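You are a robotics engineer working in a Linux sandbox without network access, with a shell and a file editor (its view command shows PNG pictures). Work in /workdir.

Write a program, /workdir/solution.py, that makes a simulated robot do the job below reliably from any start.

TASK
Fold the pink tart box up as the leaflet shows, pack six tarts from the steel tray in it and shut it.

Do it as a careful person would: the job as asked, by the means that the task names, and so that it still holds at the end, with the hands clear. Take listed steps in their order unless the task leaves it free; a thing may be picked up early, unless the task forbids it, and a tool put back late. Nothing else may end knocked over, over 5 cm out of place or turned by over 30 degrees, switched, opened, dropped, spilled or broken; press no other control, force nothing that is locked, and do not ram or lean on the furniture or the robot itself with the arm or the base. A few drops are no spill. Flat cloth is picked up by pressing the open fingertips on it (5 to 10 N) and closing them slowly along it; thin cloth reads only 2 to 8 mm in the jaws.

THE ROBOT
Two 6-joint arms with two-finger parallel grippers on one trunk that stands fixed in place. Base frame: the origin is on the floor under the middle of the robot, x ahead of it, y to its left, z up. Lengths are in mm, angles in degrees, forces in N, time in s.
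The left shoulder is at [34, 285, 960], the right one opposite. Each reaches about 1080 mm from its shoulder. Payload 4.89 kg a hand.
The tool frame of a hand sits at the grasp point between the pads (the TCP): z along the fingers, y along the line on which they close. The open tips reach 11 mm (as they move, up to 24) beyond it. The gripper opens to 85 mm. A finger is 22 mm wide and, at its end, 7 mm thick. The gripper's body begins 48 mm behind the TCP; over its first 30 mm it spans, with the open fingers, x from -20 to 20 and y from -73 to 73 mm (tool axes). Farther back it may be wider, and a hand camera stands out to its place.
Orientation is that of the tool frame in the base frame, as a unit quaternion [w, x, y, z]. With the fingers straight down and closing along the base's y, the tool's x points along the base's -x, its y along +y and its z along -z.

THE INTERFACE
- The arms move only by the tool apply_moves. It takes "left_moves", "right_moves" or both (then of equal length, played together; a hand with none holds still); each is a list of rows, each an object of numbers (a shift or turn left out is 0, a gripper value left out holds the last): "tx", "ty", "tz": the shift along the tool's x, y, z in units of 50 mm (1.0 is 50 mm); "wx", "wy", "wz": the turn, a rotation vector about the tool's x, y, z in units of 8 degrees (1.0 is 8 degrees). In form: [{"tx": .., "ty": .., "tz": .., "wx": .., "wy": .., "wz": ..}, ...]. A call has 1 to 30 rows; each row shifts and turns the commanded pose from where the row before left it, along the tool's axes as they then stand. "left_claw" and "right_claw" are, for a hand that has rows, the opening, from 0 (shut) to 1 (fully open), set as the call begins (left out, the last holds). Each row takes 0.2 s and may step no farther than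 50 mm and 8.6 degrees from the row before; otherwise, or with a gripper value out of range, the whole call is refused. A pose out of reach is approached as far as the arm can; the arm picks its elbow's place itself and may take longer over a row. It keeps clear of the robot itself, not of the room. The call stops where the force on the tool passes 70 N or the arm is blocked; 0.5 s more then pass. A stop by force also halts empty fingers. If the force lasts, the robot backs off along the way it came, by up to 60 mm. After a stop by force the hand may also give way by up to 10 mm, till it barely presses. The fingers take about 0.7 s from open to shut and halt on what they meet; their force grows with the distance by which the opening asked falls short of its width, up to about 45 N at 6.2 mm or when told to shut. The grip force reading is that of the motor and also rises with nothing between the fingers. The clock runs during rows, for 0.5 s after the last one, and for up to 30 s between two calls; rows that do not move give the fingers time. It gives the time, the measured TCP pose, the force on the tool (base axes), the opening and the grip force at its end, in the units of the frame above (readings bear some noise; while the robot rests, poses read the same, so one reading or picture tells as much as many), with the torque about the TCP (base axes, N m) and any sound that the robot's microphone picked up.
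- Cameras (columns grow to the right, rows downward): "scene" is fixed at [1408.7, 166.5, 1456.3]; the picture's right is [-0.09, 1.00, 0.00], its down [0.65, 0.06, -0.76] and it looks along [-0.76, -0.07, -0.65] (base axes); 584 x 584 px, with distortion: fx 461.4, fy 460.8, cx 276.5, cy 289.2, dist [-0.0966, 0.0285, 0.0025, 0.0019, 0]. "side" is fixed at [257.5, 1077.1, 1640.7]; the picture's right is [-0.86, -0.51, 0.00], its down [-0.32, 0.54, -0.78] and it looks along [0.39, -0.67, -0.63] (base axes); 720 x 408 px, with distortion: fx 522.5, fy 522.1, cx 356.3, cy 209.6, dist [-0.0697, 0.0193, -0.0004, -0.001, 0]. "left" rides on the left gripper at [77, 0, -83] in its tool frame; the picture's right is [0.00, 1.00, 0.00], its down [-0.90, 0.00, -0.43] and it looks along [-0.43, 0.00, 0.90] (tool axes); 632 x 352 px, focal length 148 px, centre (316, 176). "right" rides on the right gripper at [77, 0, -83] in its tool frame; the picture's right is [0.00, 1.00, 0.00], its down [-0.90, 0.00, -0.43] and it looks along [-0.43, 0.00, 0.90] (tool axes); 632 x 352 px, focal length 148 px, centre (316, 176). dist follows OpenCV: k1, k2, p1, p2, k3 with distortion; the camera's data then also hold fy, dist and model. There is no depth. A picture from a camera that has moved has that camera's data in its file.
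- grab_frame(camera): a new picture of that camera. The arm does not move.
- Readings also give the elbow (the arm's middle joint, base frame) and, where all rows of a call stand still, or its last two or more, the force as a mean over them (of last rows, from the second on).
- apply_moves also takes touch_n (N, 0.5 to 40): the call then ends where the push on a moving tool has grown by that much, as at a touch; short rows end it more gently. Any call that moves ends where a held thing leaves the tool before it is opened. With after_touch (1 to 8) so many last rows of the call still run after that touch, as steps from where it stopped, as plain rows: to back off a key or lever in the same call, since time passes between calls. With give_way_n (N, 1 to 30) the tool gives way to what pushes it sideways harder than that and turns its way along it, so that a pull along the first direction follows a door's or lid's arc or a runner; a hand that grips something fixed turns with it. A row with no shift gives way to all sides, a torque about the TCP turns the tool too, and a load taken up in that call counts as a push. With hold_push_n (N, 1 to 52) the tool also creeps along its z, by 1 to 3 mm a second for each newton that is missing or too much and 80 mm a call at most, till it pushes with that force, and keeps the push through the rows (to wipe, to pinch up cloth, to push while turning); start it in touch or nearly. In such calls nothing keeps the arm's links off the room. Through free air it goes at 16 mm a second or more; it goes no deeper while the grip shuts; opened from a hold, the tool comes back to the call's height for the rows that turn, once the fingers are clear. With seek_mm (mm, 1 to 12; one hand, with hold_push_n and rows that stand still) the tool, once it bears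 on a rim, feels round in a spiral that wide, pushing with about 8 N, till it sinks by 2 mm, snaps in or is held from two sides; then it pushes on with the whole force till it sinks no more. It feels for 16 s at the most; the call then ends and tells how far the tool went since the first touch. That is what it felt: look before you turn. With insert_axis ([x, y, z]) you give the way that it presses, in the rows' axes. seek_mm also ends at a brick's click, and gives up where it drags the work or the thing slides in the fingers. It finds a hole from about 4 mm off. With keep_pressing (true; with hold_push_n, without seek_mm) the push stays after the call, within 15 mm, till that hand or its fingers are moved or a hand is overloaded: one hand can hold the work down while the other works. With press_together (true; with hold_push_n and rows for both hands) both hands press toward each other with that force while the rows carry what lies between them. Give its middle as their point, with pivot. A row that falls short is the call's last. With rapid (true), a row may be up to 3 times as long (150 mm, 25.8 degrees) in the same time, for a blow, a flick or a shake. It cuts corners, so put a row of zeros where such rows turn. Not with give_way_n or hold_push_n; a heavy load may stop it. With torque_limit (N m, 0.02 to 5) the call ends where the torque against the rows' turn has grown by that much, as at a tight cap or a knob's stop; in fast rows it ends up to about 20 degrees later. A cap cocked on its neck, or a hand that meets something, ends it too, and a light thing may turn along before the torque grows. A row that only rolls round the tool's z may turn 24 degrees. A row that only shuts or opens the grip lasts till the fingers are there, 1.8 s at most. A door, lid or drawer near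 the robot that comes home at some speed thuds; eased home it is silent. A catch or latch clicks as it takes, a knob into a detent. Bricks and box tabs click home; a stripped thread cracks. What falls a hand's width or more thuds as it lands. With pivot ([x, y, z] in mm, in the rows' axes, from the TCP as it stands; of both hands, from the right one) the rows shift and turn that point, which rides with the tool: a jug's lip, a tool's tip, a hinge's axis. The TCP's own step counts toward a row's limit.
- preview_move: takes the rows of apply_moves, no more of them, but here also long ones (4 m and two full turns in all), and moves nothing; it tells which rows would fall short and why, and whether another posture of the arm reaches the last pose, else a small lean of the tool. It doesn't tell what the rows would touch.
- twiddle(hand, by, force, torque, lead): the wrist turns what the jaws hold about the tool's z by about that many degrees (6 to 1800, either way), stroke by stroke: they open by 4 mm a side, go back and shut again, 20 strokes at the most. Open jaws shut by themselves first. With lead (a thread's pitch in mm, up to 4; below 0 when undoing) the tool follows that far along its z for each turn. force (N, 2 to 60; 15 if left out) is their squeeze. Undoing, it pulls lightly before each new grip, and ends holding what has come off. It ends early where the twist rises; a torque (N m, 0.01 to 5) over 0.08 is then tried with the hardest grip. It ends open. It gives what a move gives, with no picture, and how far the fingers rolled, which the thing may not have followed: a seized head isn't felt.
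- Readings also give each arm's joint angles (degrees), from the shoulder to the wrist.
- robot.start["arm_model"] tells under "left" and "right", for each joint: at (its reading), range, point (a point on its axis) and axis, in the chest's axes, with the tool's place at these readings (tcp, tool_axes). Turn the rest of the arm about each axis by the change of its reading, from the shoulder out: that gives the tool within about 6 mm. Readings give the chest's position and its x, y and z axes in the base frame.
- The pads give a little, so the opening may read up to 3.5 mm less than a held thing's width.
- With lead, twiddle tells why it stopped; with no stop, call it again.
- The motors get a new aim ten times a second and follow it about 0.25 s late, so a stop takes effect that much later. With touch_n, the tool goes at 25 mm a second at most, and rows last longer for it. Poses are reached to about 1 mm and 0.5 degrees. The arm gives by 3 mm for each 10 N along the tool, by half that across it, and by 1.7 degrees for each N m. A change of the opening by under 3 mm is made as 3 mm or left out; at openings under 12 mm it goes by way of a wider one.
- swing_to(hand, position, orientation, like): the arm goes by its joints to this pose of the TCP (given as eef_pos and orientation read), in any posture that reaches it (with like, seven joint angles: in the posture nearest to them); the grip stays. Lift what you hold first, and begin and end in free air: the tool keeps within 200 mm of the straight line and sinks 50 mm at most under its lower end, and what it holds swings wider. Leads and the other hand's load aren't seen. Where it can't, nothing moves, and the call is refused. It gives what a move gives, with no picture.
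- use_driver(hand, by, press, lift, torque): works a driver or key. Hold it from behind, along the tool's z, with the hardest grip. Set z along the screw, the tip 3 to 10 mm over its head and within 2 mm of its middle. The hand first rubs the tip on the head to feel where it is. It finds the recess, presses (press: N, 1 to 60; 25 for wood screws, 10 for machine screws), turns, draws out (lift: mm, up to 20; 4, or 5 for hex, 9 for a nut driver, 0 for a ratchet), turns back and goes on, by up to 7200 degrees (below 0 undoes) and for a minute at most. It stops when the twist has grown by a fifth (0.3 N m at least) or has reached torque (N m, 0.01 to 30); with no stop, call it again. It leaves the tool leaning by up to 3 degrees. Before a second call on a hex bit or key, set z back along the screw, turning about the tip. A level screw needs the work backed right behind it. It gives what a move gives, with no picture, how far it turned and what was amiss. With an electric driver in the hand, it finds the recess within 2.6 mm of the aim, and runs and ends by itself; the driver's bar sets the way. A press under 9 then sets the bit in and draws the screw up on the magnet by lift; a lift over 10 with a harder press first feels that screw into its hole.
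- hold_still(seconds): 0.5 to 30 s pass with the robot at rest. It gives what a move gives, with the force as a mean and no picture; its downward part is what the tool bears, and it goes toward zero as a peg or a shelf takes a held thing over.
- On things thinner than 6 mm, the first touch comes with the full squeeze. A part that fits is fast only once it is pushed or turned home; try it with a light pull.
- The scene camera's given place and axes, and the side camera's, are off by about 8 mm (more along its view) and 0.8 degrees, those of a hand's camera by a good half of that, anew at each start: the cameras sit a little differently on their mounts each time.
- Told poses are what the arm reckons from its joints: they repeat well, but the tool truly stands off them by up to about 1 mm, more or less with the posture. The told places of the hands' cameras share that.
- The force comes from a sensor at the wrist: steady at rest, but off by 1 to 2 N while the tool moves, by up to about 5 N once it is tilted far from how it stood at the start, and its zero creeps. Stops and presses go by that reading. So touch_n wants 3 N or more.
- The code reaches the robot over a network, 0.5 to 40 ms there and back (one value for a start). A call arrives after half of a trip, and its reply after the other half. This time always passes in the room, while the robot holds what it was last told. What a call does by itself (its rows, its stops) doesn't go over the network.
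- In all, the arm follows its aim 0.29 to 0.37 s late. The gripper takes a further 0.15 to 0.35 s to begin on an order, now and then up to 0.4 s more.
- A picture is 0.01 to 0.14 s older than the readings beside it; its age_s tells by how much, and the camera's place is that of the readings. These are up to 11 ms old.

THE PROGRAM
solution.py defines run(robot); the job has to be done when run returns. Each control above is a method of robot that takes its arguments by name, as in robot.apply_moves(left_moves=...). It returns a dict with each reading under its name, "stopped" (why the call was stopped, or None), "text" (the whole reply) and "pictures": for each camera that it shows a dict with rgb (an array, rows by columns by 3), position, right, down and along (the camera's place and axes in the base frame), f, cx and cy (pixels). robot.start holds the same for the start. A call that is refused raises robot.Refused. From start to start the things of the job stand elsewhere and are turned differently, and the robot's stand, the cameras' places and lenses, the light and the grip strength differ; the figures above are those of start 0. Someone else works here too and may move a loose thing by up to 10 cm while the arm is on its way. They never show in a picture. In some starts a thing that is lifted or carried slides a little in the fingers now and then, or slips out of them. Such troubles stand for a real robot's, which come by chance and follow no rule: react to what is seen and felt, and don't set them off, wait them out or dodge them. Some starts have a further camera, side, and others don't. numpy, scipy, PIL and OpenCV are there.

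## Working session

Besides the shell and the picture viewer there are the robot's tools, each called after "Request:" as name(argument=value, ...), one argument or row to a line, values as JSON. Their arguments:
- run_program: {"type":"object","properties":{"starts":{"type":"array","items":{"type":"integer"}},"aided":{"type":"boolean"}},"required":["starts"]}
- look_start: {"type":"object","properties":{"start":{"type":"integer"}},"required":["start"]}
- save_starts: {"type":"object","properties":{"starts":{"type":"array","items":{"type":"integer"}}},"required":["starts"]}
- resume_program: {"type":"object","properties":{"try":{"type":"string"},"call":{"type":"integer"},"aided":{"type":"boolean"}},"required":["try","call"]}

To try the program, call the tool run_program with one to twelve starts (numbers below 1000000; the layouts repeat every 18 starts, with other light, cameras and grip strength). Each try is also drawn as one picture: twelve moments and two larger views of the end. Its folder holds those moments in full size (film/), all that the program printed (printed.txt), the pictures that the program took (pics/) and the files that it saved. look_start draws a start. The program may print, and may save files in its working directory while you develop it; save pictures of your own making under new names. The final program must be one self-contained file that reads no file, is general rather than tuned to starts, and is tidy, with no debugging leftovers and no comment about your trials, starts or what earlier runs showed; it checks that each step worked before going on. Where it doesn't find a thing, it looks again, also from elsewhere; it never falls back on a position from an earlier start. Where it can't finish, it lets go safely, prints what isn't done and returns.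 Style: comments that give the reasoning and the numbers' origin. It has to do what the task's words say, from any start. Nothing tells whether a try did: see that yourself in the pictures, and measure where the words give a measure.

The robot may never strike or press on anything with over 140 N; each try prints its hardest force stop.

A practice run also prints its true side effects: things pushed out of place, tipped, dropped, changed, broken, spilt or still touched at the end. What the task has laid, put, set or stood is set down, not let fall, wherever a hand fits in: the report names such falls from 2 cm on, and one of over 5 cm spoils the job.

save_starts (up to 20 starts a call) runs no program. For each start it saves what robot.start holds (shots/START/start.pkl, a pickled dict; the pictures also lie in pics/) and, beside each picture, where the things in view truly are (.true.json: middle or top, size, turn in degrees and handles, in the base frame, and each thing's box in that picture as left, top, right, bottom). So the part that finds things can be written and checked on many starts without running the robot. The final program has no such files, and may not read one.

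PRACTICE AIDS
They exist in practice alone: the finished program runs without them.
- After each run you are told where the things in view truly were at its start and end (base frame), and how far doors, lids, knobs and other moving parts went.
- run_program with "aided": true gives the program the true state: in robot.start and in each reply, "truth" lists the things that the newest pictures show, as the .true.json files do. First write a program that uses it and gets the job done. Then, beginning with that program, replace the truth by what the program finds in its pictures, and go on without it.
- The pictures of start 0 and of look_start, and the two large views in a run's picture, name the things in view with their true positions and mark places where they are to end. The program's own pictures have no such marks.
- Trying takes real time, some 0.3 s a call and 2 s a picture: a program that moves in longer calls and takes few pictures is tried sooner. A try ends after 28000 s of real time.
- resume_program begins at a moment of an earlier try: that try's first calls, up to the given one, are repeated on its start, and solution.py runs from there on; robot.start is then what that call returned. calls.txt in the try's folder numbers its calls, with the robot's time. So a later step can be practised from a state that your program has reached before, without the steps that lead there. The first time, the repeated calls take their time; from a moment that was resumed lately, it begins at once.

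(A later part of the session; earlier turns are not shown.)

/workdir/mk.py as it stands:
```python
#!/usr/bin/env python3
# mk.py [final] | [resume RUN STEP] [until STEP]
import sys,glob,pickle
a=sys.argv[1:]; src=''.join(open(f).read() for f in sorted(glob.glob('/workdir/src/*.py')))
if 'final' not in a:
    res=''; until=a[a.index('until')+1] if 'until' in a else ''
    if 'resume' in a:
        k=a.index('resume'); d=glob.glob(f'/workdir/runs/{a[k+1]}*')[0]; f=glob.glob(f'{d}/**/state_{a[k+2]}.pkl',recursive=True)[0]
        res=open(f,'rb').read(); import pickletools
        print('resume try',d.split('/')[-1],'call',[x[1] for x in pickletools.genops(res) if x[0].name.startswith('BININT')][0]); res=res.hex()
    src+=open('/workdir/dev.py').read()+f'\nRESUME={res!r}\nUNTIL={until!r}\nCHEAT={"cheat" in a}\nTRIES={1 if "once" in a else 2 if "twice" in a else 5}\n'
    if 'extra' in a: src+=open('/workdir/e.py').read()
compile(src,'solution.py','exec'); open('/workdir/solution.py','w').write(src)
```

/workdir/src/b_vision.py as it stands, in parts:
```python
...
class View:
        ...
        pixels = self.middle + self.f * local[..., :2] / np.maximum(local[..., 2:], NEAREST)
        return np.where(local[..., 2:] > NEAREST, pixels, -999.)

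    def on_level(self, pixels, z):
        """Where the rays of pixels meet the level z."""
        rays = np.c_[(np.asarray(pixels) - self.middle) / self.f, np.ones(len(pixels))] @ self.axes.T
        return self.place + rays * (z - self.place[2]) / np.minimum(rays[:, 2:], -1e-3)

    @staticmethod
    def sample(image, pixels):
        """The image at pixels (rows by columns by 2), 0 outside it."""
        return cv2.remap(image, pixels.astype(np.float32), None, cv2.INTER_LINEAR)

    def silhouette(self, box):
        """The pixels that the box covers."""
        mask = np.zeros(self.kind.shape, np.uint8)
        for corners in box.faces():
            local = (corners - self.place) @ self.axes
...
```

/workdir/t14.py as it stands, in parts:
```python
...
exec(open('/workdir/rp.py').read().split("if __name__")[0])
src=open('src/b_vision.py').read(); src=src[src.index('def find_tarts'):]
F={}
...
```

```bash
cd /workdir; sed -n 850,1311p solution.py
```

```text
        raise Trouble("the blank does not slide to the table's edge")

    # ------------------------------------------------------------------ getting ready

    def find_things(self):
        """Find the blank, the table's edge and the tray, at first in the pictures of the start."""
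        views = [View(hand, self.robot.start['pictures'][hand], None) for hand in HANDS]
        for place in ([600, 150, 330], [600, 350, 280], [650, 0, 280], None):
            found = search_box(self.box, views, np.arange(-300, 301, 16), np.arange(-400, 401, 16),
                               np.arange(-60, 61, 6))
            found, share = self.fit(found, views)
            if share > 0.7:
                break
            if place is None:
                raise Trouble('the blank is not to be seen')
            views = self.views_from(left=(place + TABLE * UP, DOWN))
        self.box, self.edge = found, find_table_edge(views, found)
        self.tarts = find_tarts(views[-1], found.origin + (0, -350, TRAY_FLOOR + TART_TOP), 300)

    def get_ready(self):
        """Correct both cameras' mounts on the blank; views from all round tell tilt from shift."""
        self.bring_to_edge()
        self.travel(right=self.lookout('right', -30, -280, 200))
        views = [self.views_from(left=self.lookout('left', *pose))[0] for pose in (
            (0, 120, 170, -70), (20, 60, 130, 0, -35), (20, 60, 190), (20, 0, 170, 70))]
        self.travel(left=self.lookout('left', 0, 300, 200))
        views += [self.views_from(right=self.lookout('right', *pose))[0] for pose in (
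            (0, -40, 170, -70), (0, -30, 190), (20, 0, 130, 0, 35), (-20, -60, 170, 70))]
        mounts = {hand: np.zeros(6) for hand in HANDS}
        box, share = fit_box(self.box, views, (), mounts, (12, 6, 3, 2))
        if share < 0.9:
            raise Trouble('the views of the blank do not agree')
        self.box, self.mounts, self.edge = box, mounts, find_table_edge(views, box)

    # ------------------------------------------------------------------ folding

    def lift_edge(self, crease, axes, front):
        """Lift a panel off the table by friction on its cut edge.

        Both fingertips stand on the table, one pushing at the edge with 14 N. The hand rolls to
        raise that finger and with it the edge, then swivels so that the edge passes to the other
        finger, well above its tip; that one carries it up along its arc.
        """
        arms, length, inward = self.arms, crease.length, crease.inward
        first = fingertip(30, front, -2 * front)        # outer corner of the first finger

        def pose(d, z, roll, swivel, along=22):
            turn = crease.turn @ rot('x', roll) @ rot('z', swivel) @ crease.turn.T
            return crease.at(d, z, turn @ axes, first, along)

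        self.travel({'left': 30}, left=pose(-length - 6, 20, 0, -3))
        arms.go('left', pose(-length - 6, 5, 0, -3))
        arms.go('left', pose(-length - 6, -5, 0, -3), step=2, touch_n=3)
        arms.go('left', arms.shifted('left', 5 * inward - 0.5 * UP), step=6)
        arms.push('left', inward, 14, rest=1, keep_pressing=True)
        place, turned = arms.aim['left']
        d, along, z = (self.box.from_base(place + turned @ first) - crease.point) @ crease.turn
        span = 44                                       # from corner to corner of the two fingers
        path = [pose(d, z + span * sind(roll) + 0.15 * roll, roll, -3, along) for roll in (1, 2, 3.5, 5, 7)]
        z += span * sind(7) + 1
        path += [pose(d - max(0, span * sind(swivel)), z, 7, swivel, along) for swivel in (-1, 1, 3)]
        d -= span * sind(3)
        path += [pose(d + length * (cosd(7) - cosd(angle)), z + length * (sind(angle) - sind(7)), 7, 3, along)
                 for angle in (9, 12, 15, 18, 22, 26, 30, 34, 38)]
        arms.push('left', inward, 14, *path)

    def fold_panel(self, name, crease, peak, hold=2):
        """Fold a panel with the left hand's finger edges: card keeps a good half of its fold."""
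        # The camera stays on the robot's side, so on the far side it goes ahead of the fingers.
        far = crease.turn[0, 0] < -0.5
        axes, front = (DOWN, 11) if far else (crease.turn @ DOWN, -11)
        length, angle = crease.length, self.box.angles[name]

        def pose(d, z):
            return crease.at(d, z, axes, fingertip(30, front))

        if angle < 15:
            self.lift_edge(crease, axes, front)
            path = []
        else:
            self.travel({'left': 30}, left=pose(-length - 8, 20))
            path = [pose(-length - 8, 4)] + [
                pose(3 - length * cosd(step), max(4, length * sind(step) - 12)) for step in range(15, 50, 8)]
        # Past 45 degrees the finger presses on the face, 9 mm from the edge, and follows that spot's
        # arc so that it need not slide. For a full fold it ends by pressing the panel on the table.
        reach = length - 9
        arc = [pose(*crease.face(step, reach)) for step in (90, 110, 130, 145, 158) if step < peak]
        path += [pose(-0.62 * length, 0.61 * length), pose(-0.38 * length, 0.72 * length), *arc]
        path += [pose(reach, 7.5), pose(reach, 1)] if peak == 180 else [pose(*crease.face(peak, reach))]
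        self.arms.go('left', *path, step=13, rest=hold)
        self.arms.go('left', *arc[::-1], pose(-12, length + 2), pose(-12, 100), step=22)

    def fold_until(self, name, crease, peak, least, y):
        """Fold a panel, and again if it springs back too far: the longer a fold is held, the more stays."""
        for hold in (6 if peak == 180 else 2, 25, 60):
            if self.box.angles[name] >= least:
                return
            self.fold_panel(name, crease, peak, hold)
            ears = [ear for ear in EARS if PANELS[ear][0] == name]
            self.box.angles.update({name: peak / 2}, **dict.fromkeys(ears, -40))    # the floor bends ears back
            self.inspect(y, [name, *ears[:1]])
        self.require([name], least)

    def fold_sides(self):
        """Picture 2. Sides that stay under 85 degrees would trap the inner wall later."""
        self.bring_to_edge()
        self.pin('right', (0, -50))
        for name, sx in NEAR_FAR:
            self.fold_until(f'{name} side', Crease(self, (sx * SIDE_X, 30), 90 + 90 * sx, SIDE), 180, 85, 30)

    def fold_ear(self, sx, sy):
        """Turn an ear in with one finger and pinch it against its side, which the other one backs.

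        The fingers stay upright and low, or the side would give instead of the ear's crease.
        """
        def pose(x, y, z=16):
            return self.at([sx * x, sy * y, z], tilted(-90))

        go = self.arms.go
        # From behind the ear, which the floor has bent outwards, round the arc of its outer face.
        self.travel({'left': 0}, left=pose(152, 88, 70))
        go('left', pose(152, 88), pose(140, 102), pose(124, 114), pose(108, 117), step=25)
        # The jaws open, so that one finger takes the ear on inwards and the other passes outside.
        go('left', *[pose(105, 117)] * 3, pose(100, 100), pose(96, 84), pose(86, 60), pose(84, 46), claw=44, step=9)
        # A pinch to 13 mm folds the ear to 165 degrees, from where it springs back to square.
        go('left', pose(91, 44), claw=26, rest=1)
        go('left', pose(97, 44), claw=13, rest=2)
        go('left', pose(97, 44, 40), pose(97, 44, 100), step=25)

    def fold_ears(self):
        """Picture 3. The pinning finger moves out of the way of the front ears."""
        for end, sy, spot in (('back', 1, (0, -50)), ('front', -1, (0, -112))):
            if end == 'front' or not self.pins:
                self.unpin()
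                self.bring_to_edge()
                self.pin('right', spot, 35)
            for name, sx in NEAR_FAR[::-sy]:
                if self.box.angles[f'{name} {end} ear'] < 30:
                    self.fold_ear(sx, sy)
                    self.box.angles[f'{name} {end} ear'] = 90
        self.unpin()
        self.survey(SIDES + EARS)
        self.require(EARS, 30)          # from there a rising wall takes an ear with it

    def scoop(self, hand, crease, top):
        """Slip a leaning finger under a panel's overhanging end; its path up to the angle top.

        The panel's edge rides on the finger, which follows the edge's arc so that nothing has to
        slide, until the two lie flat on each other at 45 degrees. Then the tip pushes on the face.
        """
        side = 1 if hand == 'right' else -1
        axes, offset, length = tilted(0, 45 * side), fingertip(0, 0, 7 * side), crease.length

        # The hand, 40 mm wide, dips below the table's top, so it has to stay beside the table.
        x = min(self.edge_at(crease.point[1] - side * (length + beyond)) for beyond in (0, 110)) - 25

        def pose(d, z):
            return crease.at(d, z, axes, offset, -side * x)

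        self.travel({hand: 0}, **{hand: pose(-length - 45, 25)})
        if not self.arms.go(hand, pose(-length - 45, -11), pose(-length - 10, -11), touch_n=8):
            raise Trouble("the finger does not pass the table's edge")
        # The tip reaches 15 mm under the edge, which at 45 degrees is 10.6 mm in and down.
        return [pose(*np.add(crease.face(angle, length), (10.6, -10.6))) for angle in range(0, 45, 9)] + [
            pose(*crease.face(angle, length - 15)) for angle in (*range(45, top, 10), top)]

    def crease_wall_top(self):
        """Break the two creases of the wall's top while the table backs them: the ears don't."""
        self.bring_to_edge()
        self.pin('left', (0, -84))
        crease = Crease(self, (0, -LID_Y), 90, TOP + INNER)

        def pose(angle):
            return crease.at(*crease.face(angle, 40), tilted(0, 45), fingertip(0, 0, 7), 15)

        # The finger moves to the middle, clear of the ear, before it goes over.
        self.arms.go('right', *self.scoop('right', crease, 55), *map(pose, (55, 75, 95, 115, 130, 140)),
                     step=12, rest=2)
        self.arms.go('right', *map(pose, (120, 100, 80, 60)), self.at([-15, -200, 40], tilted(0, 45)), step=20)
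        self.unpin()
        self.box.angles.update({'front wall': 0, 'wall top': 67})       # half of the fold stays
        self.survey(['wall top'])
        self.require(['wall top'], 50)

    def roll_front_wall(self):
        """Pictures 4 to 6: raise the front wall, roll the inner wall over the ears, lock it."""
        arms = self.arms
        self.bring_to_edge()
        self.pin('left', (0, 40))

        def outer(y, z, lean, width):
            """The inner face of the finger that stays outside the box, at its tip."""
            return self.at([0, y, z], tilted(0, lean), fingertip(width, 0, -width / 2))

        def astride(z):
            return self.at([0, FRONT_Y, z], tilted())

        arms.go('right', *self.scoop('right', Crease(self, (0, -WALL_Y), 90, WALL + 2), 65),
                outer(-97, 35, 62, 0), outer(-84, 42, 62, 0), step=10)
        # One finger holds the wall while the other opens over the inner wall and bears it down.
        arms.go('right', outer(-88, 36, 62, 22), claw=22, rest=1)
        arms.go('right', outer(-81, 42, 62, 44), claw=44, rest=2)
        rolled = arms.go('right', *(outer(-78, z, lean, 44) for z, lean in (
            (43, 50), (43, 35), (43, 20), (42, 8), (39, 0))), step=10, touch_n=12)
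        for _ in range(3):
            if not (rolled and arms.go('right', outer(-78, 37, 0, 32), outer(-78, 7, 0, 32),
                                       claw=32, step=8, touch_n=15)):
                raise Trouble('the inner wall has caught on something')
            # A low pinch drives the tabs over the floor to their slots; each clicks as it drops in.
            arms.go('right', outer(-78, 7, 0, 24), claw=24, rest=2)
            arms.go('right', astride(7), claw=16, step=5, rest=3)
            arms.go('right', astride(7), claw=0, rest=5)
            home = 5 < arms.width('right') < 10.5       # wall, ear and inner wall lie flat on each other
            arms.go('right', *[astride(7)] * 4, astride(70), claw=32, step=20)
            if home and arms.clicks >= 2:
                break
        if not home:
            raise Trouble('the inner wall is not home')
        # A light press on the wall's top seats the tabs in their slots.
        arms.go('right', astride(58), claw=0, rest=3)
        arms.push('right', -UP, 12, rest=3)
        arms.rise('right')
        self.unpin()
        self.box.angles.update(dict.fromkeys([*SIDES, *FRONT, 'inner wall'], 90))
        self.survey(['front wall'])
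        self.require(['front wall'], 80)
        self.box.angles['front wall'] = 90

    def crease_lid(self):
        """The folds of picture 8, made while the table backs the lid.

        The wings must pass inside the sides. The flap must stay short of square: its spring
        against the front wall is what keeps the lid down.
        """
        self.bring_to_edge()
        self.pin('right', (0, 147))
        for name, sx in NEAR_FAR:
            self.fold_until(f'{name} wing', Crease(self, (sx * LID_X, 225), 90 + 90 * sx, WING), 180, 85, 230)
        self.fold_until('flap', Crease(self, (0, FLAP_Y), -90, FLAP), 135, 58, 230)
        self.unpin()

    def raise_lid(self):
        """Picture 7: stand the back wall and the lid up; then set the box wholly on the table."""
        arms = self.arms
        self.bring_to_edge()

        def astride(z):
            return self.at([-20, FRONT_Y, z], rot('y', -lean) @ DOWN)

        # The right hand holds the box by its front wall, which is 8 mm thick.
        lean = arms.lean_needed('right', self.box.to_base([-20, FRONT_Y, 90]), DOWN, (0, -1, 0))
        self.travel({'right': 26, 'left': 0}, right=astride(95), left=self.at([-85, 320, 100], tilted(0, -45)))
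        self.confirm('right')
        arms.go('right', astride(65))
        if not arms.go('right', astride(25), touch_n=6):
            raise Trouble('the fingers do not get astride the front wall')
        arms.go('right', astride(25), claw=0, rest=4)
        if not 4 < arms.width('right') < 11:
            raise Trouble('the fingers have missed the front wall')
        path = self.scoop('left', Crease(self, (0, WALL_Y), -90, WALL + LID), 98)
        arms.go('left', *path, step=18, rest=5)
        arms.go('left', *path[:2:-1], self.at([-85, 360, 90], tilted(0, -45)), step=25)
        self.box = self.box.moved(*self.place_at_edge(SIDE_X + 8, [(SIDE_X, WALL_Y + 10)], 60))
        if not arms.go('right', astride(25), touch_n=8):
            raise Trouble('something is in the way of the box')
        arms.go('right', *[astride(25)] * 3, astride(100), claw=26)
        self.box.angles['back wall'] = 36               # it springs back until the lid is tucked in
        self.survey(BACK)
        self.require(['back wall'], 22)

    # ------------------------------------------------------------------ packing

    def free_yaw(self, tart, others):
        """The turn of the jaws, near the diagonal, that keeps them clear of walls and other tarts."""
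        def clearance(yaw):
            def corners(*spreads):
                return [self.box.from_base(tart) + rot('z', yaw) @ (x, side * spread, 0)
                        for x in (-11, 0, 11) for side in (-1, 1) for spread in spreads]

            # Beside a tart the fingers take up 30 to 43 mm to each side, at the height of the walls 48.
            inside = [min(SIDE_X - 1 - abs(x), y - FRONT_Y - 4, WALL_Y - y) for x, y, _ in corners(48)]
            gaps = inside if self.in_box(tart) else [-8 - gap for gap in inside]
            return min(gaps + [apart(corner, self.box.from_base(other)) - TART
                               for corner in corners(30, 43) for other in others])

        return max(range(-45, 91, 15), key=lambda yaw: min(clearance(yaw), 3) - abs(yaw - 45) / 100)

    def carry(self, tart, others, slot):
        """Take a tart by its rim and set it down in a slot.

        It goes no higher than it has to, in case it slips: 28 mm over the other tarts, which are
        20 mm high, and 60 mm over the wall. The jaws pass it with 4 mm to spare on each side.
        """
        arms, box, yaw = self.arms, self.box, self.free_yaw(tart, others)
        target = box.to_base([*slot, CARD + 1])
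        # The tart stays level only if the hand keeps one lean, about its closing line.
        lean = max(arms.lean_needed('right', point + 90 * UP, axes, -axes[:, 1]) for point, axes in (
            (tart, box.axes @ tilted(yaw)), (target, box.axes @ tilted(45))))

        def pose(foot, z, yaw=45):
            """The jaws round a tart whose foot is z above a point, their lowest corner 6 mm higher."""
            axes = box.axes @ tilted(yaw) @ rot('y', -lean)
            return foot + (z + 6 + 11 * sind(lean)) * UP - axes @ fingertip(TART_GRIP), axes

        def seen(point, span):
            tarts = find_tarts(self.view('right'), point, span)
            return min(tarts, key=lambda other: apart(other, point), default=None)

        def slid():
            """How far the tart has slid in the jaws. It is gone if it is neither seen nor felt there."""
            place, axes = arms.pose('right')
            top = place + axes @ fingertip(TART_GRIP) + (TART_TOP - 6 - 11 * sind(lean)) * UP
            held = seen(top, 11)
            if held is None and arms.now['right_gripper_force'] < 0.45:     # empty jaws read up to 0.3 N
                raise Trouble('the tart has slipped out of the fingers')
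            return np.zeros(3) if held is None else held - top

        def bear(*path, **options):
            return arms.go('right', *path, on_loss=slid, **options)

        def set_down(foot, yaw=45):
            arms.go('right', pose(foot, 0, yaw), step=8)
            arms.go('right', *[pose(foot, 0, yaw)] * 3, pose(foot, 27, yaw), pose(foot, 72, yaw), claw=52, step=25)

        self.travel({'right': 56}, right=pose(tart - TART_TOP * UP, 52, yaw))
        tart = seen(tart, 25)
        if tart is None:
            raise Trouble('the tart is no longer there')
        foot = tart - TART_TOP * UP
        arms.go('right', pose(foot, 25, yaw))
        if not arms.go('right', pose(foot, 0, yaw), touch_n=4):
            raise Trouble('the fingers have met something beside the tart')
        arms.grip('right', TART_GRIP)
        bear(pose(foot, 26, yaw), step=13)
        slid()
        middle = box.to_base([0, -25, CARD])
        if not self.in_box(tart):
            gate = box.to_base([0, -112, CARD])
            z = 28 if box.from_base(tart)[1] < -112 else 60     # from beside the box, over its walls
            bear(pose(foot, z, yaw), pose(gate, z), pose(gate, 60), pose(middle, 60), step=30)
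            if not self.unmoved('right'):
                bear(pose(foot, 60, yaw), pose(foot, 26, yaw), step=30)
                set_down(foot, yaw)
                raise Trouble('the box has been moved')
        bear(pose(target, 27), step=20)
        target = target - slid()
        bear(pose(target, 24))
        set_down(target)

    def survey_packed(self):
        """The tarts in the box; from a second place too if one that was set down doesn't show."""
        packed = []
        for y, z in ((-50, 135), (-15, 175)):
            views = self.views_from(right=self.along_box('right', y, z))
            if not self.measure(views):
                raise Trouble('the box is not to be seen')
            packed += [tart for tart in find_tarts(views[0], self.box.to_base([0, 0, CARD + 1 + TART_TOP]), 125)
                       if self.in_box(tart) and all(apart(tart, other) > 40 for other in packed)]
            if len(packed) >= len(self.filled):
                break
        return packed

    def pack(self, count):
        """Fill so many slots. A tart that has fallen or slid into the box is set down properly first."""
        for _ in range(len(SLOTS)):
            packed = self.survey_packed()
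            spots = [self.box.from_base(tart) for tart in packed]
            # Within 6 mm of its slot a tart leaves room for its neighbours and the lid's wings and flap.
            self.filled = [slot for slot in self.filled if any(apart(slot, spot) < 6 for spot in spots)]
            strays = [k for k, spot in enumerate(spots) if all(apart(slot, spot) >= 6 for slot in self.filled)]
            if strays:
                tart, spot = packed.pop(strays[0]), spots.pop(strays[0])
                slots = sorted(SLOTS, key=lambda slot: apart(slot, spot))
            elif len(packed) >= count:
                return
            else:
                self.survey_tarts(len(SLOTS) - len(packed))
                if not self.tarts:
                    raise Trouble('no tart is to be seen')
                tart, slots = max(self.tarts, key=lambda tart: apart(tart, self.arms.shoulders['right'])), SLOTS
            free = [slot for slot in slots if all(apart(slot, spot) > 2 * TART - 2 for spot in spots)]
            if not free:
                raise Trouble('no place in the box is free')
            self.carry(tart, [other for other in packed + self.tarts if apart(other, tart) > TART], free[0])
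            self.filled.append(free[0])
        raise Trouble('the tarts do not stay in their places')

    def shut(self):
        """Picture 9: the left hand swings the lid over, the right one steadies the box and tucks."""
        arms = self.arms

        def on_lid(angle, distance=118):
            """The left fingertip on the lid's outside; the back wall comes home first."""
            wall = np.interp(angle, [0, 60, 100, 150, 180], [0, 60, 88, 89, 90])
            return self.at([0, WALL_Y + WALL * cosd(wall) + distance * cosd(angle) + sind(angle),
                            1 + WALL * sind(wall) + distance * sind(angle) - cosd(angle)],
                           tilted(0, -45), fingertip(0, 0, -7))

        def ahead(y, z):
            """The right fingertip, on the box's middle line."""
            return self.at([0, y, z], tilted(0, 40), fingertip(0, 0, 7))

        self.travel(dict.fromkeys(HANDS, 0), left=self.at([0, 310, 70], tilted(0, -45)), right=ahead(-100, 62))
        self.confirm('right')
        # The right finger stands at the front wall, or the light box would slide away from the push.
        arms.move({'left': [on_lid(16)], 'right': [ahead(-92, 35), ahead(-78, 35)]})
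        arms.go('left', *map(on_lid, range(25, 101, 10)), step=15)
        # The finger slides down the lid to leave room for the other hand.
        arms.go('left', *map(on_lid, range(105, 156, 10), (118, 110, 98, 86, 76, 70)), step=10)
        # At 155 degrees the flap hangs out over the front wall. The right finger bends it in
        # behind the wall and goes down with it until it is caught there.
        arms.go('right', ahead(-100, 45), ahead(-100, 84), ahead(-80, 86), step=15)
        arms.go('right', ahead(-72, 83), ahead(-65, 79), ahead(-59, 77), step=4)
        arms.move({'left': [on_lid(161, 70), on_lid(166, 70)], 'right': [ahead(-61, 66), ahead(-63, 66)]}, step=4)
        arms.go('right', ahead(-85, 70), ahead(-120, 100), step=10)
        arms.go('left', on_lid(178, 70), step=3, touch_n=25)
        arms.push('left', -UP, 12, rest=3)
        arms.rise('left', by=110)
        self.box.angles.update({'back wall': 90, 'lid': 90, 'flap': 90})
        self.travel(left=self.at([0, 360, 170], tilted(0, -45)))
        self.survey(BACK)
        self.require(BACK, 82)
        arms.rise('right')


# Each step: what it does, its method, and the creases to measure afresh after it has gone wrong.
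STEPS = (('find the blank', Job.find_things, None),
         ("bring the blank to the table's edge", Job.get_ready, ()),
         ('fold the sides up', Job.fold_sides, SIDES + EARS),
         ('fold the ears in', Job.fold_ears, SIDES + EARS),
         ("crease the front wall's top", Job.crease_wall_top, FRONT),
         ('roll the front wall over the ears and lock it', Job.roll_front_wall, FRONT),
         ("fold the lid's wings and flap", Job.crease_lid, LID_FLAPS),
         ('raise the back wall', Job.raise_lid, BACK),
         *((f'pack tart {count}', functools.partial(Job.pack, count=count), ()) for count in range(1, len(SLOTS) + 1)),
         ('shut the lid', Job.shut, BACK))


def attempt(job, step, creases, tries=5):
    """Do a step; after a mishap let go, look again and repeat it. Whether it got done."""
    for number in range(tries):
        try:
            if number and creases is not None:
                job.survey(creases)
            step(job)
            return True
        except (Trouble, job.robot.Refused) as trouble:
            print(f'Trouble: {trouble}.')
            try:
                job.let_go()
            except (Trouble, job.robot.Refused):
                break
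    return False


def run(robot):
    job = Job(robot)
    for number, (_, step, creases) in enumerate(STEPS):
        if not attempt(job, step, creases):
            print('Not done: ' + '; '.join(what for what, *_ in STEPS[number:]) + '.')
            return
    print('The box is folded, packed with six tarts and shut.')
```

```bash
cd /workdir; python3 - <<'E'
p='src/b_vision.py'
s=open(p).read()
a=s.index("    def on_level(self, pixels, z):")
b=s.index("    @staticmethod\n    def sample")
s=s[:a]+s[b:]
open(p,'w').write(s)
E
grep -n on_level *.py src/*.py | head; python3 mk.py final; diff solution.py final_v1.py; python3 -m pyflakes solution.py 2>/dev/null; ls runs/056; cat chk.py; ls runs/056/*102* | head -20
```

```text
final_v1.py:213:    def on_level(self, pixels, z):
solution.py:213:    def on_level(self, pixels, z):
212a213,217
>     def on_level(self, pixels, z):
>         """Where the rays of pixels meet the level z."""
>         rays = np.c_[(np.asarray(pixels) - self.middle) / self.f, np.ones(len(pixels))] @ self.axes.T
>         return self.place + rays * (z - self.place[2]) / np.minimum(rays[:, 2:], -1e-3)
> 
# chk.py RUN: the last look into the box and the two last looks at the shut box
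import sys,glob,cv2,numpy as np
rows=[]
for d in sorted(glob.glob(f'runs/{sys.argv[1]}_*')):
    fs=sorted(f for f in glob.glob(d+'/pics/*right.png'))[-4:]
    ims=[cv2.imread(f)[30:290,140:540] for f in (fs[0],fs[2],fs[3])]
    cv2.putText(ims[0],d.split('_')[-1],(4,18),0,.6,(255,255,255),2); rows.append(np.hstack(ims))
cv2.imwrite('v/a.png',np.vstack(rows))ls: cannot access 'runs/056': No such file or directory
ls: cannot access 'runs/056/*102*': No such file or directory
```

```bash
cd /workdir; cp solution.py final_v2.py; ls -d runs/056*; d=$(ls -d runs/056*102*); ls $d; cat $d/printed.txt | head -30; wc -l $d/calls.txt; ls $d/pics | wc -l; grep -n grab_frame $d/calls.txt | tail -50 | cut -c1-80
```

```text
runs/056_start100
runs/056_start101
runs/056_start102
runs/056_start103
runs/056_start104
runs/056_start105
calls.txt
film
film.png
pics
printed.txt
solution.py
Trouble: the box has been moved.
The box is folded, packed with six tarts and shut.
378 runs/056_start102/calls.txt
212
219:219 435.2 s grab_frame
221:221 436.8 s grab_frame
223:223 440.6 s grab_frame
225:225 443.8 s grab_frame
232:232 451.7 s grab_frame
234:234 454.8 s grab_frame
236:236 456.3 s grab_frame
241:241 463.3 s grab_frame
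243:243 464.9 s grab_frame
245:245 468.7 s grab_frame
247:247 472.1 s grab_frame
253:253 479.1 s grab_frame
255:255 482.4 s grab_frame
257:257 483.9 s grab_frame
262:262 490.9 s grab_frame
264:264 492.5 s grab_frame
266:266 496.3 s grab_frame
268:268 499.6 s grab_frame
274:274 506.2 s grab_frame
276:276 507.3 s grab_frame
278:278 510.0 s grab_frame
287:287 526.4 s grab_frame
289:289 530.3 s grab_frame
291:291 534.4 s grab_frame
293:293 538.2 s grab_frame
295:295 539.9 s grab_frame
297:297 543.5 s grab_frame
299:299 546.9 s grab_frame
305:305 553.6 s grab_frame
307:307 556.6 s grab_frame
309:309 557.7 s grab_frame
314:314 564.7 s grab_frame
316:316 566.4 s grab_frame
318:318 570.1 s grab_frame
320:320 573.1 s grab_frame
327:327 580.8 s grab_frame
329:329 584.5 s grab_frame
331:331 586.2 s grab_frame
336:336 593.2 s grab_frame
338:338 594.9 s grab_frame
340:340 598.5 s grab_frame
342:342 601.4 s grab_frame
349:349 609.1 s grab_frame
351:351 610.2 s grab_frame
353:353 613.3 s grab_frame
355:355 614.8 s grab_frame
360:360 621.8 s grab_frame
362:362 627.1 s grab_frame
375:375 655.3 s grab_frame
377:377 659.2 s grab_frame
```

Request:
run_program(
  starts=[106,107,108,109,110,111,112,113,114,115,116,117],
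)

```text
start 106: the program ran to its end; ended at 606 s after 342 calls; force stops 0; side effects: jam tart1 broken; picture: runs/057_start106/film.png
truly, at the start (base frame, mm): pink tart box middle [777.0, 62.0, 741.0], turned -6.0 degrees; tart middle [795.0, -395.0, 754.0], turned 20.0 degrees; pink tart box inside top [777.0, 63.0, 742.0], turned -6.0 degrees; tart middle [843.0, -293.0, 754.0], turned 89.0 degrees; tart middle [740.0, -247.0, 754.0], turned 112.0 degrees; tart middle [768.0, -321.0, 754.0], turned 66.0 degrees; tart middle [815.0, -219.0, 754.0], turned 135.0 degrees; tart middle [870.0, -367.0, 754.0], turned 43.0 degrees; pink tart box left side middle [650.0, 75.0, 741.0], turned to 0.0 degrees (shut 90.0, open 0.0); pink tart box left back ear middle [661.0, 176.0, 741.0], turned to 0.0 degrees (shut 90.0, open 0.0); pink tart box left front ear middle [639.0, -27.0, 741.0], turned to -0.0 degrees (shut 90.0, open 0.0); pink tart box left lid wing middle [681.0, 276.0, 741.0], turned to 0.0 degrees (shut 90.0, open 0.0); steel tray middle [805.0, -307.0, 746.0], turned 20.0 degrees; pink tart box back wall middle [787.0, 163.0, 741.0], turned to -0.0 degrees (shut 90.0, open 0.0); pink tart box front wall middle [766.0, -40.0, 741.0], turned to -0.0 degrees (shut 90.0, open 0.0); pink tart box wall top middle [763.0, -69.0, 741.0], turned to -0.0 degrees (shut 90.0, open 0.0)
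truly, at the end (base frame, mm): pink tart box middle [695.0, 55.0, 741.0], turned 1.0 degrees; tart middle [751.0, 87.0, 753.0], turned 43.0 degrees; pink tart box inside top [695.0, 57.0, 742.0], turned 1.0 degrees; tart middle [696.0, 87.0, 753.0], turned 90.0 degrees; tart middle [751.0, 32.0, 753.0], turned 135.0 degrees; tart middle [695.0, 31.0, 753.0], turned 20.0 degrees; tart middle [639.0, 86.0, 753.0], turned 65.0 degrees; tart middle [640.0, 32.0, 753.0], turned 112.0 degrees; pink tart box wall top middle [696.0, -18.0, 794.0], turned to 88.3 degrees (shut 90.0, open 0.0); pink tart box lid middle [695.0, 62.0, 794.0], turned to 91.9 degrees (shut 90.0, open 0.0); pink tart box lid flap middle [696.0, -10.0, 773.0], turned to 87.9 degrees (shut 90.0, open 0.0); pink tart box inner wall middle [696.0, -14.0, 768.0], turned to 91.0 degrees (shut 90.0, open 0.0); pink tart box front wall middle [696.0, -21.0, 768.0], turned to 89.5 degrees (shut 90.0, open 0.0); pink tart box left front ear middle [624.0, -18.0, 767.0], turned to 89.6 degrees (shut 90.0, open 0.0); pink tart box right front ear middle [768.0, -17.0, 767.0], turned to 89.6 degrees (shut 90.0, open 0.0); pink tart box right lid wing middle [791.0, 59.0, 774.0], turned to 93.9 degrees (shut 90.0, open 0.0)
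truly, parts that move: pink tart box left side turns from 90 (shut) to 0 (open) degrees: 0 at the start, -1.3 to 163.8 on the way, 90 at the end; pink tart box left back ear turns from 90 (shut) to 0 (open) degrees: 0 at the start, -79.8 to 165.4 on the way, 89.5 at the end; pink tart box left front ear turns from 90 (shut) to 0 (open) degrees: -0 at the start, -79.8 to 164.9 on the way, 89.6 at the end; pink tart box left lid wing turns from 90 (shut) to 0 (open) degrees: 0 at the start, -0.5 to 172 on the way, 93.6 at the end; pink tart box back wall turns from 90 (shut) to 0 (open) degrees: -0 at the start, -0.1 to 90.5 on the way, 87.6 at the end; pink tart box front wall turns from 90 (shut) to 0 (open) degrees: -0 at the start, -0.1 to 90 on the way, 89.5 at the end; pink tart box wall top turns from 90 (shut) to 0 (open) degrees: -0 at the start, -0 to 128.8 on the way, 88.3 at the end; pink tart box inner wall turns from 90 (shut) to 0 (open) degrees: -0 at the start, -0 to 107 on the way, 91 at the end
The box is folded, packed with six tarts and shut.

start 107: the program ran to its end; ended at 614 s after 346 calls; force stops 0; side effects: none; picture: runs/057_start107/film.png
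truly, at the start (base frame, mm): pink tart box middle [735.0, 244.0, 741.0], turned 11.0 degrees; tart middle [723.0, -173.0, 754.0], turned -170.0 degrees; pink tart box inside top [734.0, 246.0, 742.0], turned 11.0 degrees; tart middle [769.0, -109.0, 754.0], turned 144.0 degrees; tart middle [658.0, -126.0, 754.0], turned -147.0 degrees; tart middle [611.0, -189.0, 754.0], turned -101.0 degrees; tart middle [676.0, -237.0, 754.0], turned -124.0 degrees; tart middle [705.0, -62.0, 754.0], turned 167.0 degrees; steel tray middle [690.0, -149.0, 746.0], turned 144.0 degrees; pink tart box left side middle [609.0, 221.0, 741.0], turned to 0.0 degrees (shut 90.0, open 0.0); pink tart box left back ear middle [591.0, 320.0, 741.0], turned to 0.0 degrees (shut 90.0, open 0.0); pink tart box left front ear middle [628.0, 121.0, 741.0], turned to -0.0 degrees (shut 90.0, open 0.0); pink tart box left lid wing middle [582.0, 422.0, 741.0], turned to 0.0 degrees (shut 90.0, open 0.0); pink tart box back wall middle [716.0, 345.0, 741.0], turned to -0.0 degrees (shut 90.0, open 0.0); pink tart box front wall middle [754.0, 144.0, 741.0], turned to -0.0 degrees (shut 90.0, open 0.0); pink tart box wall top middle [759.0, 116.0, 741.0], turned to -0.0 degrees (shut 90.0, open 0.0)
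truly, at the end (base frame, mm): pink tart box middle [646.0, 108.0, 741.0], turned 0.0 degrees; tart middle [703.0, 139.0, 753.0], turned 144.0 degrees; pink tart box inside top [646.0, 109.0, 742.0], turned 0.0 degrees; tart middle [646.0, 139.0, 753.0], turned 168.0 degrees; tart middle [702.0, 85.0, 753.0], turned -169.0 degrees; tart middle [646.0, 86.0, 753.0], turned -147.0 degrees; tart middle [589.0, 139.0, 753.0], turned -124.0 degrees; tart middle [591.0, 87.0, 753.0], turned -101.0 degrees; pink tart box wall top middle [645.0, 35.0, 794.0], turned to 93.2 degrees (shut 90.0, open 0.0); pink tart box lid middle [646.0, 114.0, 794.0], turned to 91.9 degrees (shut 90.0, open 0.0); pink tart box lid flap middle [645.0, 42.0, 773.0], turned to 87.9 degrees (shut 90.0, open 0.0); pink tart box inner wall middle [645.0, 38.0, 768.0], turned to 86.0 degrees (shut 90.0, open 0.0); pink tart box front wall middle [645.0, 32.0, 768.0], turned to 89.5 degrees (shut 90.0, open 0.0); pink tart box left front ear middle [573.0, 35.0, 767.0], turned to 89.6 degrees (shut 90.0, open 0.0); pink tart box right front ear middle [717.0, 34.0, 767.0], turned to 89.6 degrees (shut 90.0, open 0.0); pink tart box left lid wing middle [550.0, 111.0, 774.0], turned to 93.6 degrees (shut 90.0, open 0.0)
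truly, parts that move: pink tart box left side turns from 90 (shut) to 0 (open) degrees: 0 at the start, -1.1 to 163.8 on the way, 89.9 at the end; pink tart box left back ear turns from 90 (shut) to 0 (open) degrees: 0 at the start, -79.8 to 166.5 on the way, 89.5 at the end; pink tart box left front ear turns from 90 (shut) to 0 (open) degrees: -0 at the start, -79.8 to 164.6 on the way, 89.6 at the end; pink tart box left lid wing turns from 90 (shut) to 0 (open) degrees: 0 at the start, -1.2 to 172 on the way, 93.6 at the end; pink tart box back wall turns from 90 (shut) to 0 (open) degrees: -0 at the start, -2.8 to 90.5 on the way, 87.6 at the end; pink tart box front wall turns from 90 (shut) to 0 (open) degrees: -0 at the start, -0.1 to 90.5 on the way, 89.5 at the end; pink tart box wall top turns from 90 (shut) to 0 (open) degrees: -0 at the start, -0 to 128.5 on the way, 93.2 at the end; pink tart box inner wall turns from 90 (shut) to 0 (open) degrees: -0 at the start, -0 to 107.6 on the way, 86 at the end
The box is folded, packed with six tarts and shut.

start 108: the program ran to its end; ended at 685 s after 386 calls; force stops 0; side effects: none; picture: runs/057_start108/film.png
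truly, at the start (base frame, mm): pink tart box middle [727.0, 247.0, 741.0], turned -20.0 degrees; tart middle [800.0, -111.0, 754.0], turned 104.0 degrees; pink tart box inside top [727.0, 248.0, 742.0], turned -20.0 degrees; tart middle [770.0, -266.0, 754.0], turned 12.0 degrees; tart middle [692.0, -251.0, 754.0], turned -11.0 degrees; tart middle [706.0, -174.0, 754.0], turned 35.0 degrees; tart middle [785.0, -188.0, 754.0], turned 58.0 degrees; tart middle [721.0, -96.0, 754.0], turned 81.0 degrees; steel tray middle [746.0, -181.0, 746.0], turned -11.0 degrees; pink tart box left front ear middle [572.0, 194.0, 741.0], turned to -0.0 degrees (shut 90.0, open 0.0); pink tart box left side middle [607.0, 290.0, 741.0], turned to 0.0 degrees (shut 90.0, open 0.0); pink tart box front wall middle [692.0, 151.0, 741.0], turned to -0.0 degrees (shut 90.0, open 0.0); pink tart box wall top middle [682.0, 123.0, 741.0], turned to -0.0 degrees (shut 90.0, open 0.0); pink tart box inner wall middle [672.0, 96.0, 741.0], turned to -0.0 degrees (shut 90.0, open 0.0); pink tart box left back ear middle [642.0, 385.0, 741.0], turned to 0.0 degrees (shut 90.0, open 0.0); pink tart box back wall middle [762.0, 342.0, 741.0], turned to -0.0 degrees (shut 90.0, open 0.0)
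truly, at the end (base frame, mm): pink tart box middle [645.0, 77.0, 741.0], turned 0.0 degrees; tart middle [702.0, 109.0, 753.0], turned 180.0 degrees; pink tart box inside top [645.0, 78.0, 742.0], turned 0.0 degrees; tart middle [645.0, 108.0, 753.0], turned 58.0 degrees; tart middle [701.0, 55.0, 753.0], turned 81.0 degrees; tart middle [646.0, 55.0, 753.0], turned 12.0 degrees; tart middle [589.0, 107.0, 753.0], turned 36.0 degrees; tart middle [590.0, 56.0, 753.0], turned -11.0 degrees; pink tart box wall top middle [645.0, 4.0, 794.0], turned to 87.6 degrees (shut 90.0, open 0.0); pink tart box lid middle [645.0, 83.0, 794.0], turned to 92.4 degrees (shut 90.0, open 0.0); pink tart box lid flap middle [645.0, 11.0, 771.0], turned to 87.4 degrees (shut 90.0, open 0.0); pink tart box inner wall middle [645.0, 7.0, 768.0], turned to 91.6 degrees (shut 90.0, open 0.0); pink tart box front wall middle [645.0, 1.0, 768.0], turned to 89.5 degrees (shut 90.0, open 0.0); pink tart box left front ear middle [573.0, 4.0, 767.0], turned to 89.6 degrees (shut 90.0, open 0.0); pink tart box right front ear middle [717.0, 4.0, 767.0], turned to 89.6 degrees (shut 90.0, open 0.0); pink tart box left lid wing middle [549.0, 80.0, 773.0], turned to 93.3 degrees (shut 90.0, open 0.0)
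truly, parts that move: pink tart box left front ear turns from 90 (shut) to 0 (open) degrees: -0 at the start, -79.8 to 164.4 on the way, 89.6 at the end; pink tart box left side turns from 90 (shut) to 0 (open) degrees: 0 at the start, -1.9 to 163.6 on the way, 90 at the end; pink tart box front wall turns from 90 (shut) to 0 (open) degrees: -0 at the start, -0.1 to 90.4 on the way, 89.5 at the end; pink tart box wall top turns from 90 (shut) to 0 (open) degrees: -0 at the start, -0 to 128.4 on the way, 87.6 at the end; pink tart box inner wall turns from 90 (shut) to 0 (open) degrees: -0 at the start, -0 to 107.2 on the way, 91.6 at the end; pink tart box left back ear turns from 90 (shut) to 0 (open) degrees: 0 at the start, -79.8 to 166.1 on the way, 89.5 at the end; pink tart box back wall turns from 90 (shut) to 0 (open) degrees: -0 at the start, -0.1 to 90.5 on the way, 87.7 at the end; pink tart box right front ear turns from 90 (shut) to 0 (open) degrees: -0 at the start, -79.8 to 165.4 on the way, 89.6 at the end
Trouble: the inner wall has caught on something.
Trouble: the tart is no longer there.
The box is folded, packed with six tarts and shut.

start 109: the program ran to its end; ended at 615 s after 339 calls; force stops 0; side effects: none; picture: runs/057_start109/film.png
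truly, at the start (base frame, mm): pink tart box middle [757.0, 133.0, 741.0], turned 3.0 degrees; tart middle [691.0, -231.0, 754.0], turned -112.0 degrees; pink tart box inside top [757.0, 134.0, 742.0], turned 3.0 degrees; tart middle [803.0, -237.0, 754.0], turned 179.0 degrees; tart middle [862.0, -183.0, 754.0], turned 133.0 degrees; tart middle [749.0, -178.0, 754.0], turned -158.0 degrees; tart middle [745.0, -290.0, 754.0], turned -135.0 degrees; tart middle [807.0, -124.0, 754.0], turned 156.0 degrees; pink tart box left back ear middle [624.0, 227.0, 741.0], turned to 0.0 degrees (shut 90.0, open 0.0); pink tart box left side middle [629.0, 126.0, 741.0], turned to 0.0 degrees (shut 90.0, open 0.0); pink tart box left lid wing middle [628.0, 329.0, 741.0], turned to 0.0 degrees (shut 90.0, open 0.0); pink tart box left front ear middle [635.0, 24.0, 741.0], turned to -0.0 degrees (shut 90.0, open 0.0); pink tart box back wall middle [751.0, 234.0, 741.0], turned to -0.0 degrees (shut 90.0, open 0.0); pink tart box lid middle [746.0, 332.0, 741.0], turned to 0.0 degrees (shut 90.0, open 0.0); steel tray middle [776.0, -207.0, 746.0], turned 133.0 degrees; pink tart box front wall middle [762.0, 31.0, 741.0], turned to -0.0 degrees (shut 90.0, open 0.0)
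truly, at the end (base frame, mm): pink tart box middle [695.0, 56.0, 741.0], turned 0.0 degrees; tart middle [752.0, 86.0, 753.0], turned 132.0 degrees; pink tart box inside top [695.0, 57.0, 742.0], turned 0.0 degrees; tart middle [696.0, 89.0, 753.0], turned 155.0 degrees; tart middle [750.0, 33.0, 753.0], turned 178.0 degrees; tart middle [693.0, 32.0, 753.0], turned -158.0 degrees; tart middle [639.0, 88.0, 753.0], turned -136.0 degrees; tart middle [639.0, 34.0, 753.0], turned -113.0 degrees; pink tart box wall top middle [694.0, -17.0, 794.0], turned to 89.0 degrees (shut 90.0, open 0.0); pink tart box lid middle [695.0, 62.0, 794.0], turned to 91.8 degrees (shut 90.0, open 0.0); pink tart box lid flap middle [694.0, -10.0, 773.0], turned to 87.9 degrees (shut 90.0, open 0.0); pink tart box inner wall middle [694.0, -14.0, 768.0], turned to 90.2 degrees (shut 90.0, open 0.0); pink tart box front wall middle [694.0, -20.0, 768.0], turned to 89.5 degrees (shut 90.0, open 0.0); pink tart box left front ear middle [622.0, -17.0, 767.0], turned to 89.6 degrees (shut 90.0, open 0.0); pink tart box right front ear middle [766.0, -18.0, 767.0], turned to 89.6 degrees (shut 90.0, open 0.0); pink tart box left lid wing middle [599.0, 59.0, 774.0], turned to 93.9 degrees (shut 90.0, open 0.0)
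truly, parts that move: pink tart box left back ear turns from 90 (shut) to 0 (open) degrees: 0 at the start, -79.8 to 165.5 on the way, 89.5 at the end; pink tart box left side turns from 90 (shut) to 0 (open) degrees: 0 at the start, -0.9 to 163.9 on the way, 90 at the end; pink tart box left lid wing turns from 90 (shut) to 0 (open) degrees: 0 at the start, -1.7 to 172 on the way, 93.9 at the end; pink tart box left front ear turns from 90 (shut) to 0 (open) degrees: -0 at the start, -79.8 to 166.6 on the way, 89.6 at the end; pink tart box back wall turns from 90 (shut) to 0 (open) degrees: -0 at the start, -0.9 to 90.5 on the way, 87.6 at the end; pink tart box lid turns from 90 (shut) to 0 (open) degrees: 0 at the start, -0.4 to 92.1 on the way, 91.8 at the end; pink tart box front wall turns from 90 (shut) to 0 (open) degrees: -0 at the start, -0.1 to 90.2 on the way, 89.5 at the end; pink tart box inner wall turns from 90 (shut) to 0 (open) degrees: -0 at the start, -0 to 107.4 on the way, 90.2 at the end
The box is folded, packed with six tarts and shut.

start 110: the program ran to its end; ended at 864 s after 505 calls; force stops 0; side effects: none; picture: runs/057_start110/film.png
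truly, at the start (base frame, mm): pink tart box middle [714.0, 113.0, 741.0], turned 18.0 degrees; tart middle [783.0, -249.0, 754.0], turned 111.0 degrees; pink tart box inside top [713.0, 114.0, 742.0], turned 18.0 degrees; tart middle [623.0, -323.0, 754.0], turned 180.0 degrees; tart middle [701.0, -326.0, 754.0], turned 134.0 degrees; tart middle [780.0, -328.0, 754.0], turned 88.0 degrees; tart middle [704.0, -246.0, 754.0], turned 157.0 degrees; tart middle [625.0, -243.0, 754.0], turned -157.0 degrees; pink tart box left side middle [592.0, 74.0, 741.0], turned to 0.0 degrees (shut 90.0, open 0.0); pink tart box left front ear middle [623.0, -23.0, 741.0], turned to -0.0 degrees (shut 90.0, open 0.0); pink tart box left back ear middle [561.0, 170.0, 741.0], turned to 0.0 degrees (shut 90.0, open 0.0); pink tart box front wall middle [745.0, 15.0, 741.0], turned to -0.0 degrees (shut 90.0, open 0.0); pink tart box back wall middle [683.0, 210.0, 741.0], turned to -0.0 degrees (shut 90.0, open 0.0); pink tart box wall top middle [753.0, -12.0, 741.0], turned to -0.0 degrees (shut 90.0, open 0.0); pink tart box left lid wing middle [540.0, 270.0, 741.0], turned to 0.0 degrees (shut 90.0, open 0.0); steel tray middle [703.0, -286.0, 746.0], turned 88.0 degrees
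truly, at the end (base frame, mm): pink tart box middle [644.0, 59.0, 741.0], turned 1.0 degrees; tart middle [699.0, 91.0, 753.0], turned 111.0 degrees; pink tart box inside top [644.0, 60.0, 742.0], turned 1.0 degrees; tart middle [641.0, 91.0, 753.0], turned 88.0 degrees; tart middle [700.0, 37.0, 753.0], turned 157.0 degrees; tart middle [643.0, 37.0, 753.0], turned 134.0 degrees; tart middle [585.0, 89.0, 753.0], turned -157.0 degrees; tart middle [588.0, 36.0, 753.0], turned -180.0 degrees; pink tart box wall top middle [645.0, -14.0, 794.0], turned to 89.5 degrees (shut 90.0, open 0.0); pink tart box lid middle [644.0, 65.0, 794.0], turned to 92.2 degrees (shut 90.0, open 0.0); pink tart box lid flap middle [645.0, -7.0, 772.0], turned to 87.6 degrees (shut 90.0, open 0.0); pink tart box inner wall middle [645.0, -11.0, 768.0], turned to 89.7 degrees (shut 90.0, open 0.0); pink tart box front wall middle [645.0, -17.0, 768.0], turned to 89.5 degrees (shut 90.0, open 0.0); pink tart box left front ear middle [573.0, -15.0, 767.0], turned to 89.6 degrees (shut 90.0, open 0.0); pink tart box right front ear middle [717.0, -13.0, 767.0], turned to 89.6 degrees (shut 90.0, open 0.0); pink tart box left lid wing middle [548.0, 61.0, 774.0], turned to 93.9 degrees (shut 90.0, open 0.0)
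truly, parts that move: pink tart box left side turns from 90 (shut) to 0 (open) degrees: 0 at the start, -1.4 to 163.8 on the way, 90.2 at the end; pink tart box left front ear turns from 90 (shut) to 0 (open) degrees: -0 at the start, -79.8 to 165.1 on the way, 89.6 at the end; pink tart box left back ear turns from 90 (shut) to 0 (open) degrees: 0 at the start, -79.8 to 165.3 on the way, 90.3 at the end; pink tart box front wall turns from 90 (shut) to 0 (open) degrees: -0 at the start, -0.1 to 90 on the way, 89.5 at the end; pink tart box back wall turns from 90 (shut) to 0 (open) degrees: -0 at the start, -0.1 to 90.5 on the way, 87.7 at the end; pink tart box wall top turns from 90 (shut) to 0 (open) degrees: -0 at the start, -0 to 129.2 on the way, 89.5 at the end; pink tart box left lid wing turns from 90 (shut) to 0 (open) degrees: 0 at the start, -1.8 to 172 on the way, 93.9 at the end; pink tart box inner wall turns from 90 (shut) to 0 (open) degrees: -0 at the start, -0 to 106.9 on the way, 89.7 at the end
Trouble: the blank does not slide to the table's edge.
Trouble: the blank does not slide to the table's edge.
The box is folded, packed with six tarts and shut.

start 111: the program ran to its end; ended at 596 s after 339 calls; force stops 0; side effects: none; picture: runs/057_start111/film.png
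truly, at the start (base frame, mm): pink tart box middle [785.0, 90.0, 741.0], turned 6.0 degrees; tart middle [715.0, -336.0, 754.0], turned -143.0 degrees; pink tart box inside top [785.0, 91.0, 742.0], turned 6.0 degrees; tart middle [779.0, -290.0, 754.0], turned 171.0 degrees; tart middle [797.0, -179.0, 754.0], turned 148.0 degrees; tart middle [668.0, -270.0, 754.0], turned -120.0 degrees; tart middle [733.0, -225.0, 754.0], turned -166.0 degrees; tart middle [843.0, -244.0, 754.0], turned 125.0 degrees; pink tart box left back ear middle [648.0, 177.0, 741.0], turned to 0.0 degrees (shut 90.0, open 0.0); pink tart box left side middle [658.0, 76.0, 741.0], turned to 0.0 degrees (shut 90.0, open 0.0); pink tart box left lid wing middle [647.0, 279.0, 741.0], turned to 0.0 degrees (shut 90.0, open 0.0); pink tart box back wall middle [774.0, 191.0, 741.0], turned to -0.0 degrees (shut 90.0, open 0.0); pink tart box left front ear middle [670.0, -25.0, 741.0], turned to -0.0 degrees (shut 90.0, open 0.0); pink tart box lid middle [764.0, 288.0, 741.0], turned to 0.0 degrees (shut 90.0, open 0.0); pink tart box front wall middle [796.0, -12.0, 741.0], turned to -0.0 degrees (shut 90.0, open 0.0); pink tart box wall top middle [799.0, -41.0, 741.0], turned to -0.0 degrees (shut 90.0, open 0.0)
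truly, at the end (base frame, mm): pink tart box middle [695.0, 56.0, 741.0], turned 0.0 degrees; tart middle [752.0, 89.0, 753.0], turned 124.0 degrees; pink tart box inside top [695.0, 58.0, 742.0], turned 0.0 degrees; tart middle [752.0, 35.0, 753.0], turned 171.0 degrees; tart middle [696.0, 33.0, 753.0], turned -166.0 degrees; tart middle [640.0, 89.0, 753.0], turned -144.0 degrees; tart middle [637.0, 35.0, 753.0], turned -121.0 degrees; pink tart box wall top middle [695.0, -17.0, 794.0], turned to 90.7 degrees (shut 90.0, open 0.0); pink tart box lid middle [695.0, 63.0, 794.0], turned to 92.0 degrees (shut 90.0, open 0.0); pink tart box lid flap middle [695.0, -9.0, 772.0], turned to 87.7 degrees (shut 90.0, open 0.0); pink tart box inner wall middle [695.0, -13.0, 768.0], turned to 88.5 degrees (shut 90.0, open 0.0); pink tart box front wall middle [695.0, -19.0, 768.0], turned to 89.5 degrees (shut 90.0, open 0.0); pink tart box left front ear middle [623.0, -16.0, 767.0], turned to 89.6 degrees (shut 90.0, open 0.0); pink tart box right front ear middle [767.0, -17.0, 767.0], turned to 89.6 degrees (shut 90.0, open 0.0); pink tart box left lid wing middle [599.0, 59.0, 774.0], turned to 93.5 degrees (shut 90.0, open 0.0); pink tart box right lid wing middle [791.0, 59.0, 774.0], turned to 93.8 degrees (shut 90.0, open 0.0)
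truly, parts that move: pink tart box left back ear turns from 90 (shut) to 0 (open) degrees: 0 at the start, -79.8 to 168.4 on the way, 89.5 at the end; pink tart box left side turns from 90 (shut) to 0 (open) degrees: 0 at the start, -1.8 to 163.7 on the way, 89.9 at the end; pink tart box left lid wing turns from 90 (shut) to 0 (open) degrees: 0 at the start, -1.6 to 172 on the way, 93.5 at the end; pink tart box back wall turns from 90 (shut) to 0 (open) degrees: -0 at the start, -0.4 to 90.5 on the way, 87.6 at the end; pink tart box left front ear turns from 90 (shut) to 0 (open) degrees: -0 at the start, -79.8 to 165.8 on the way, 89.6 at the end; pink tart box lid turns from 90 (shut) to 0 (open) degrees: 0 at the start, -0.2 to 92.1 on the way, 92 at the end; pink tart box front wall turns from 90 (shut) to 0 (open) degrees: -0 at the start, -0.1 to 90 on the way, 89.5 at the end; pink tart box wall top turns from 90 (shut) to 0 (open) degrees: -0 at the start, -0 to 132.9 on the way, 90.7 at the end
The box is folded, packed with six tarts and shut.

start 112: the program ran to its end; ended at 721 s after 404 calls; force stops 0; side effects: none; picture: runs/057_start112/film.png
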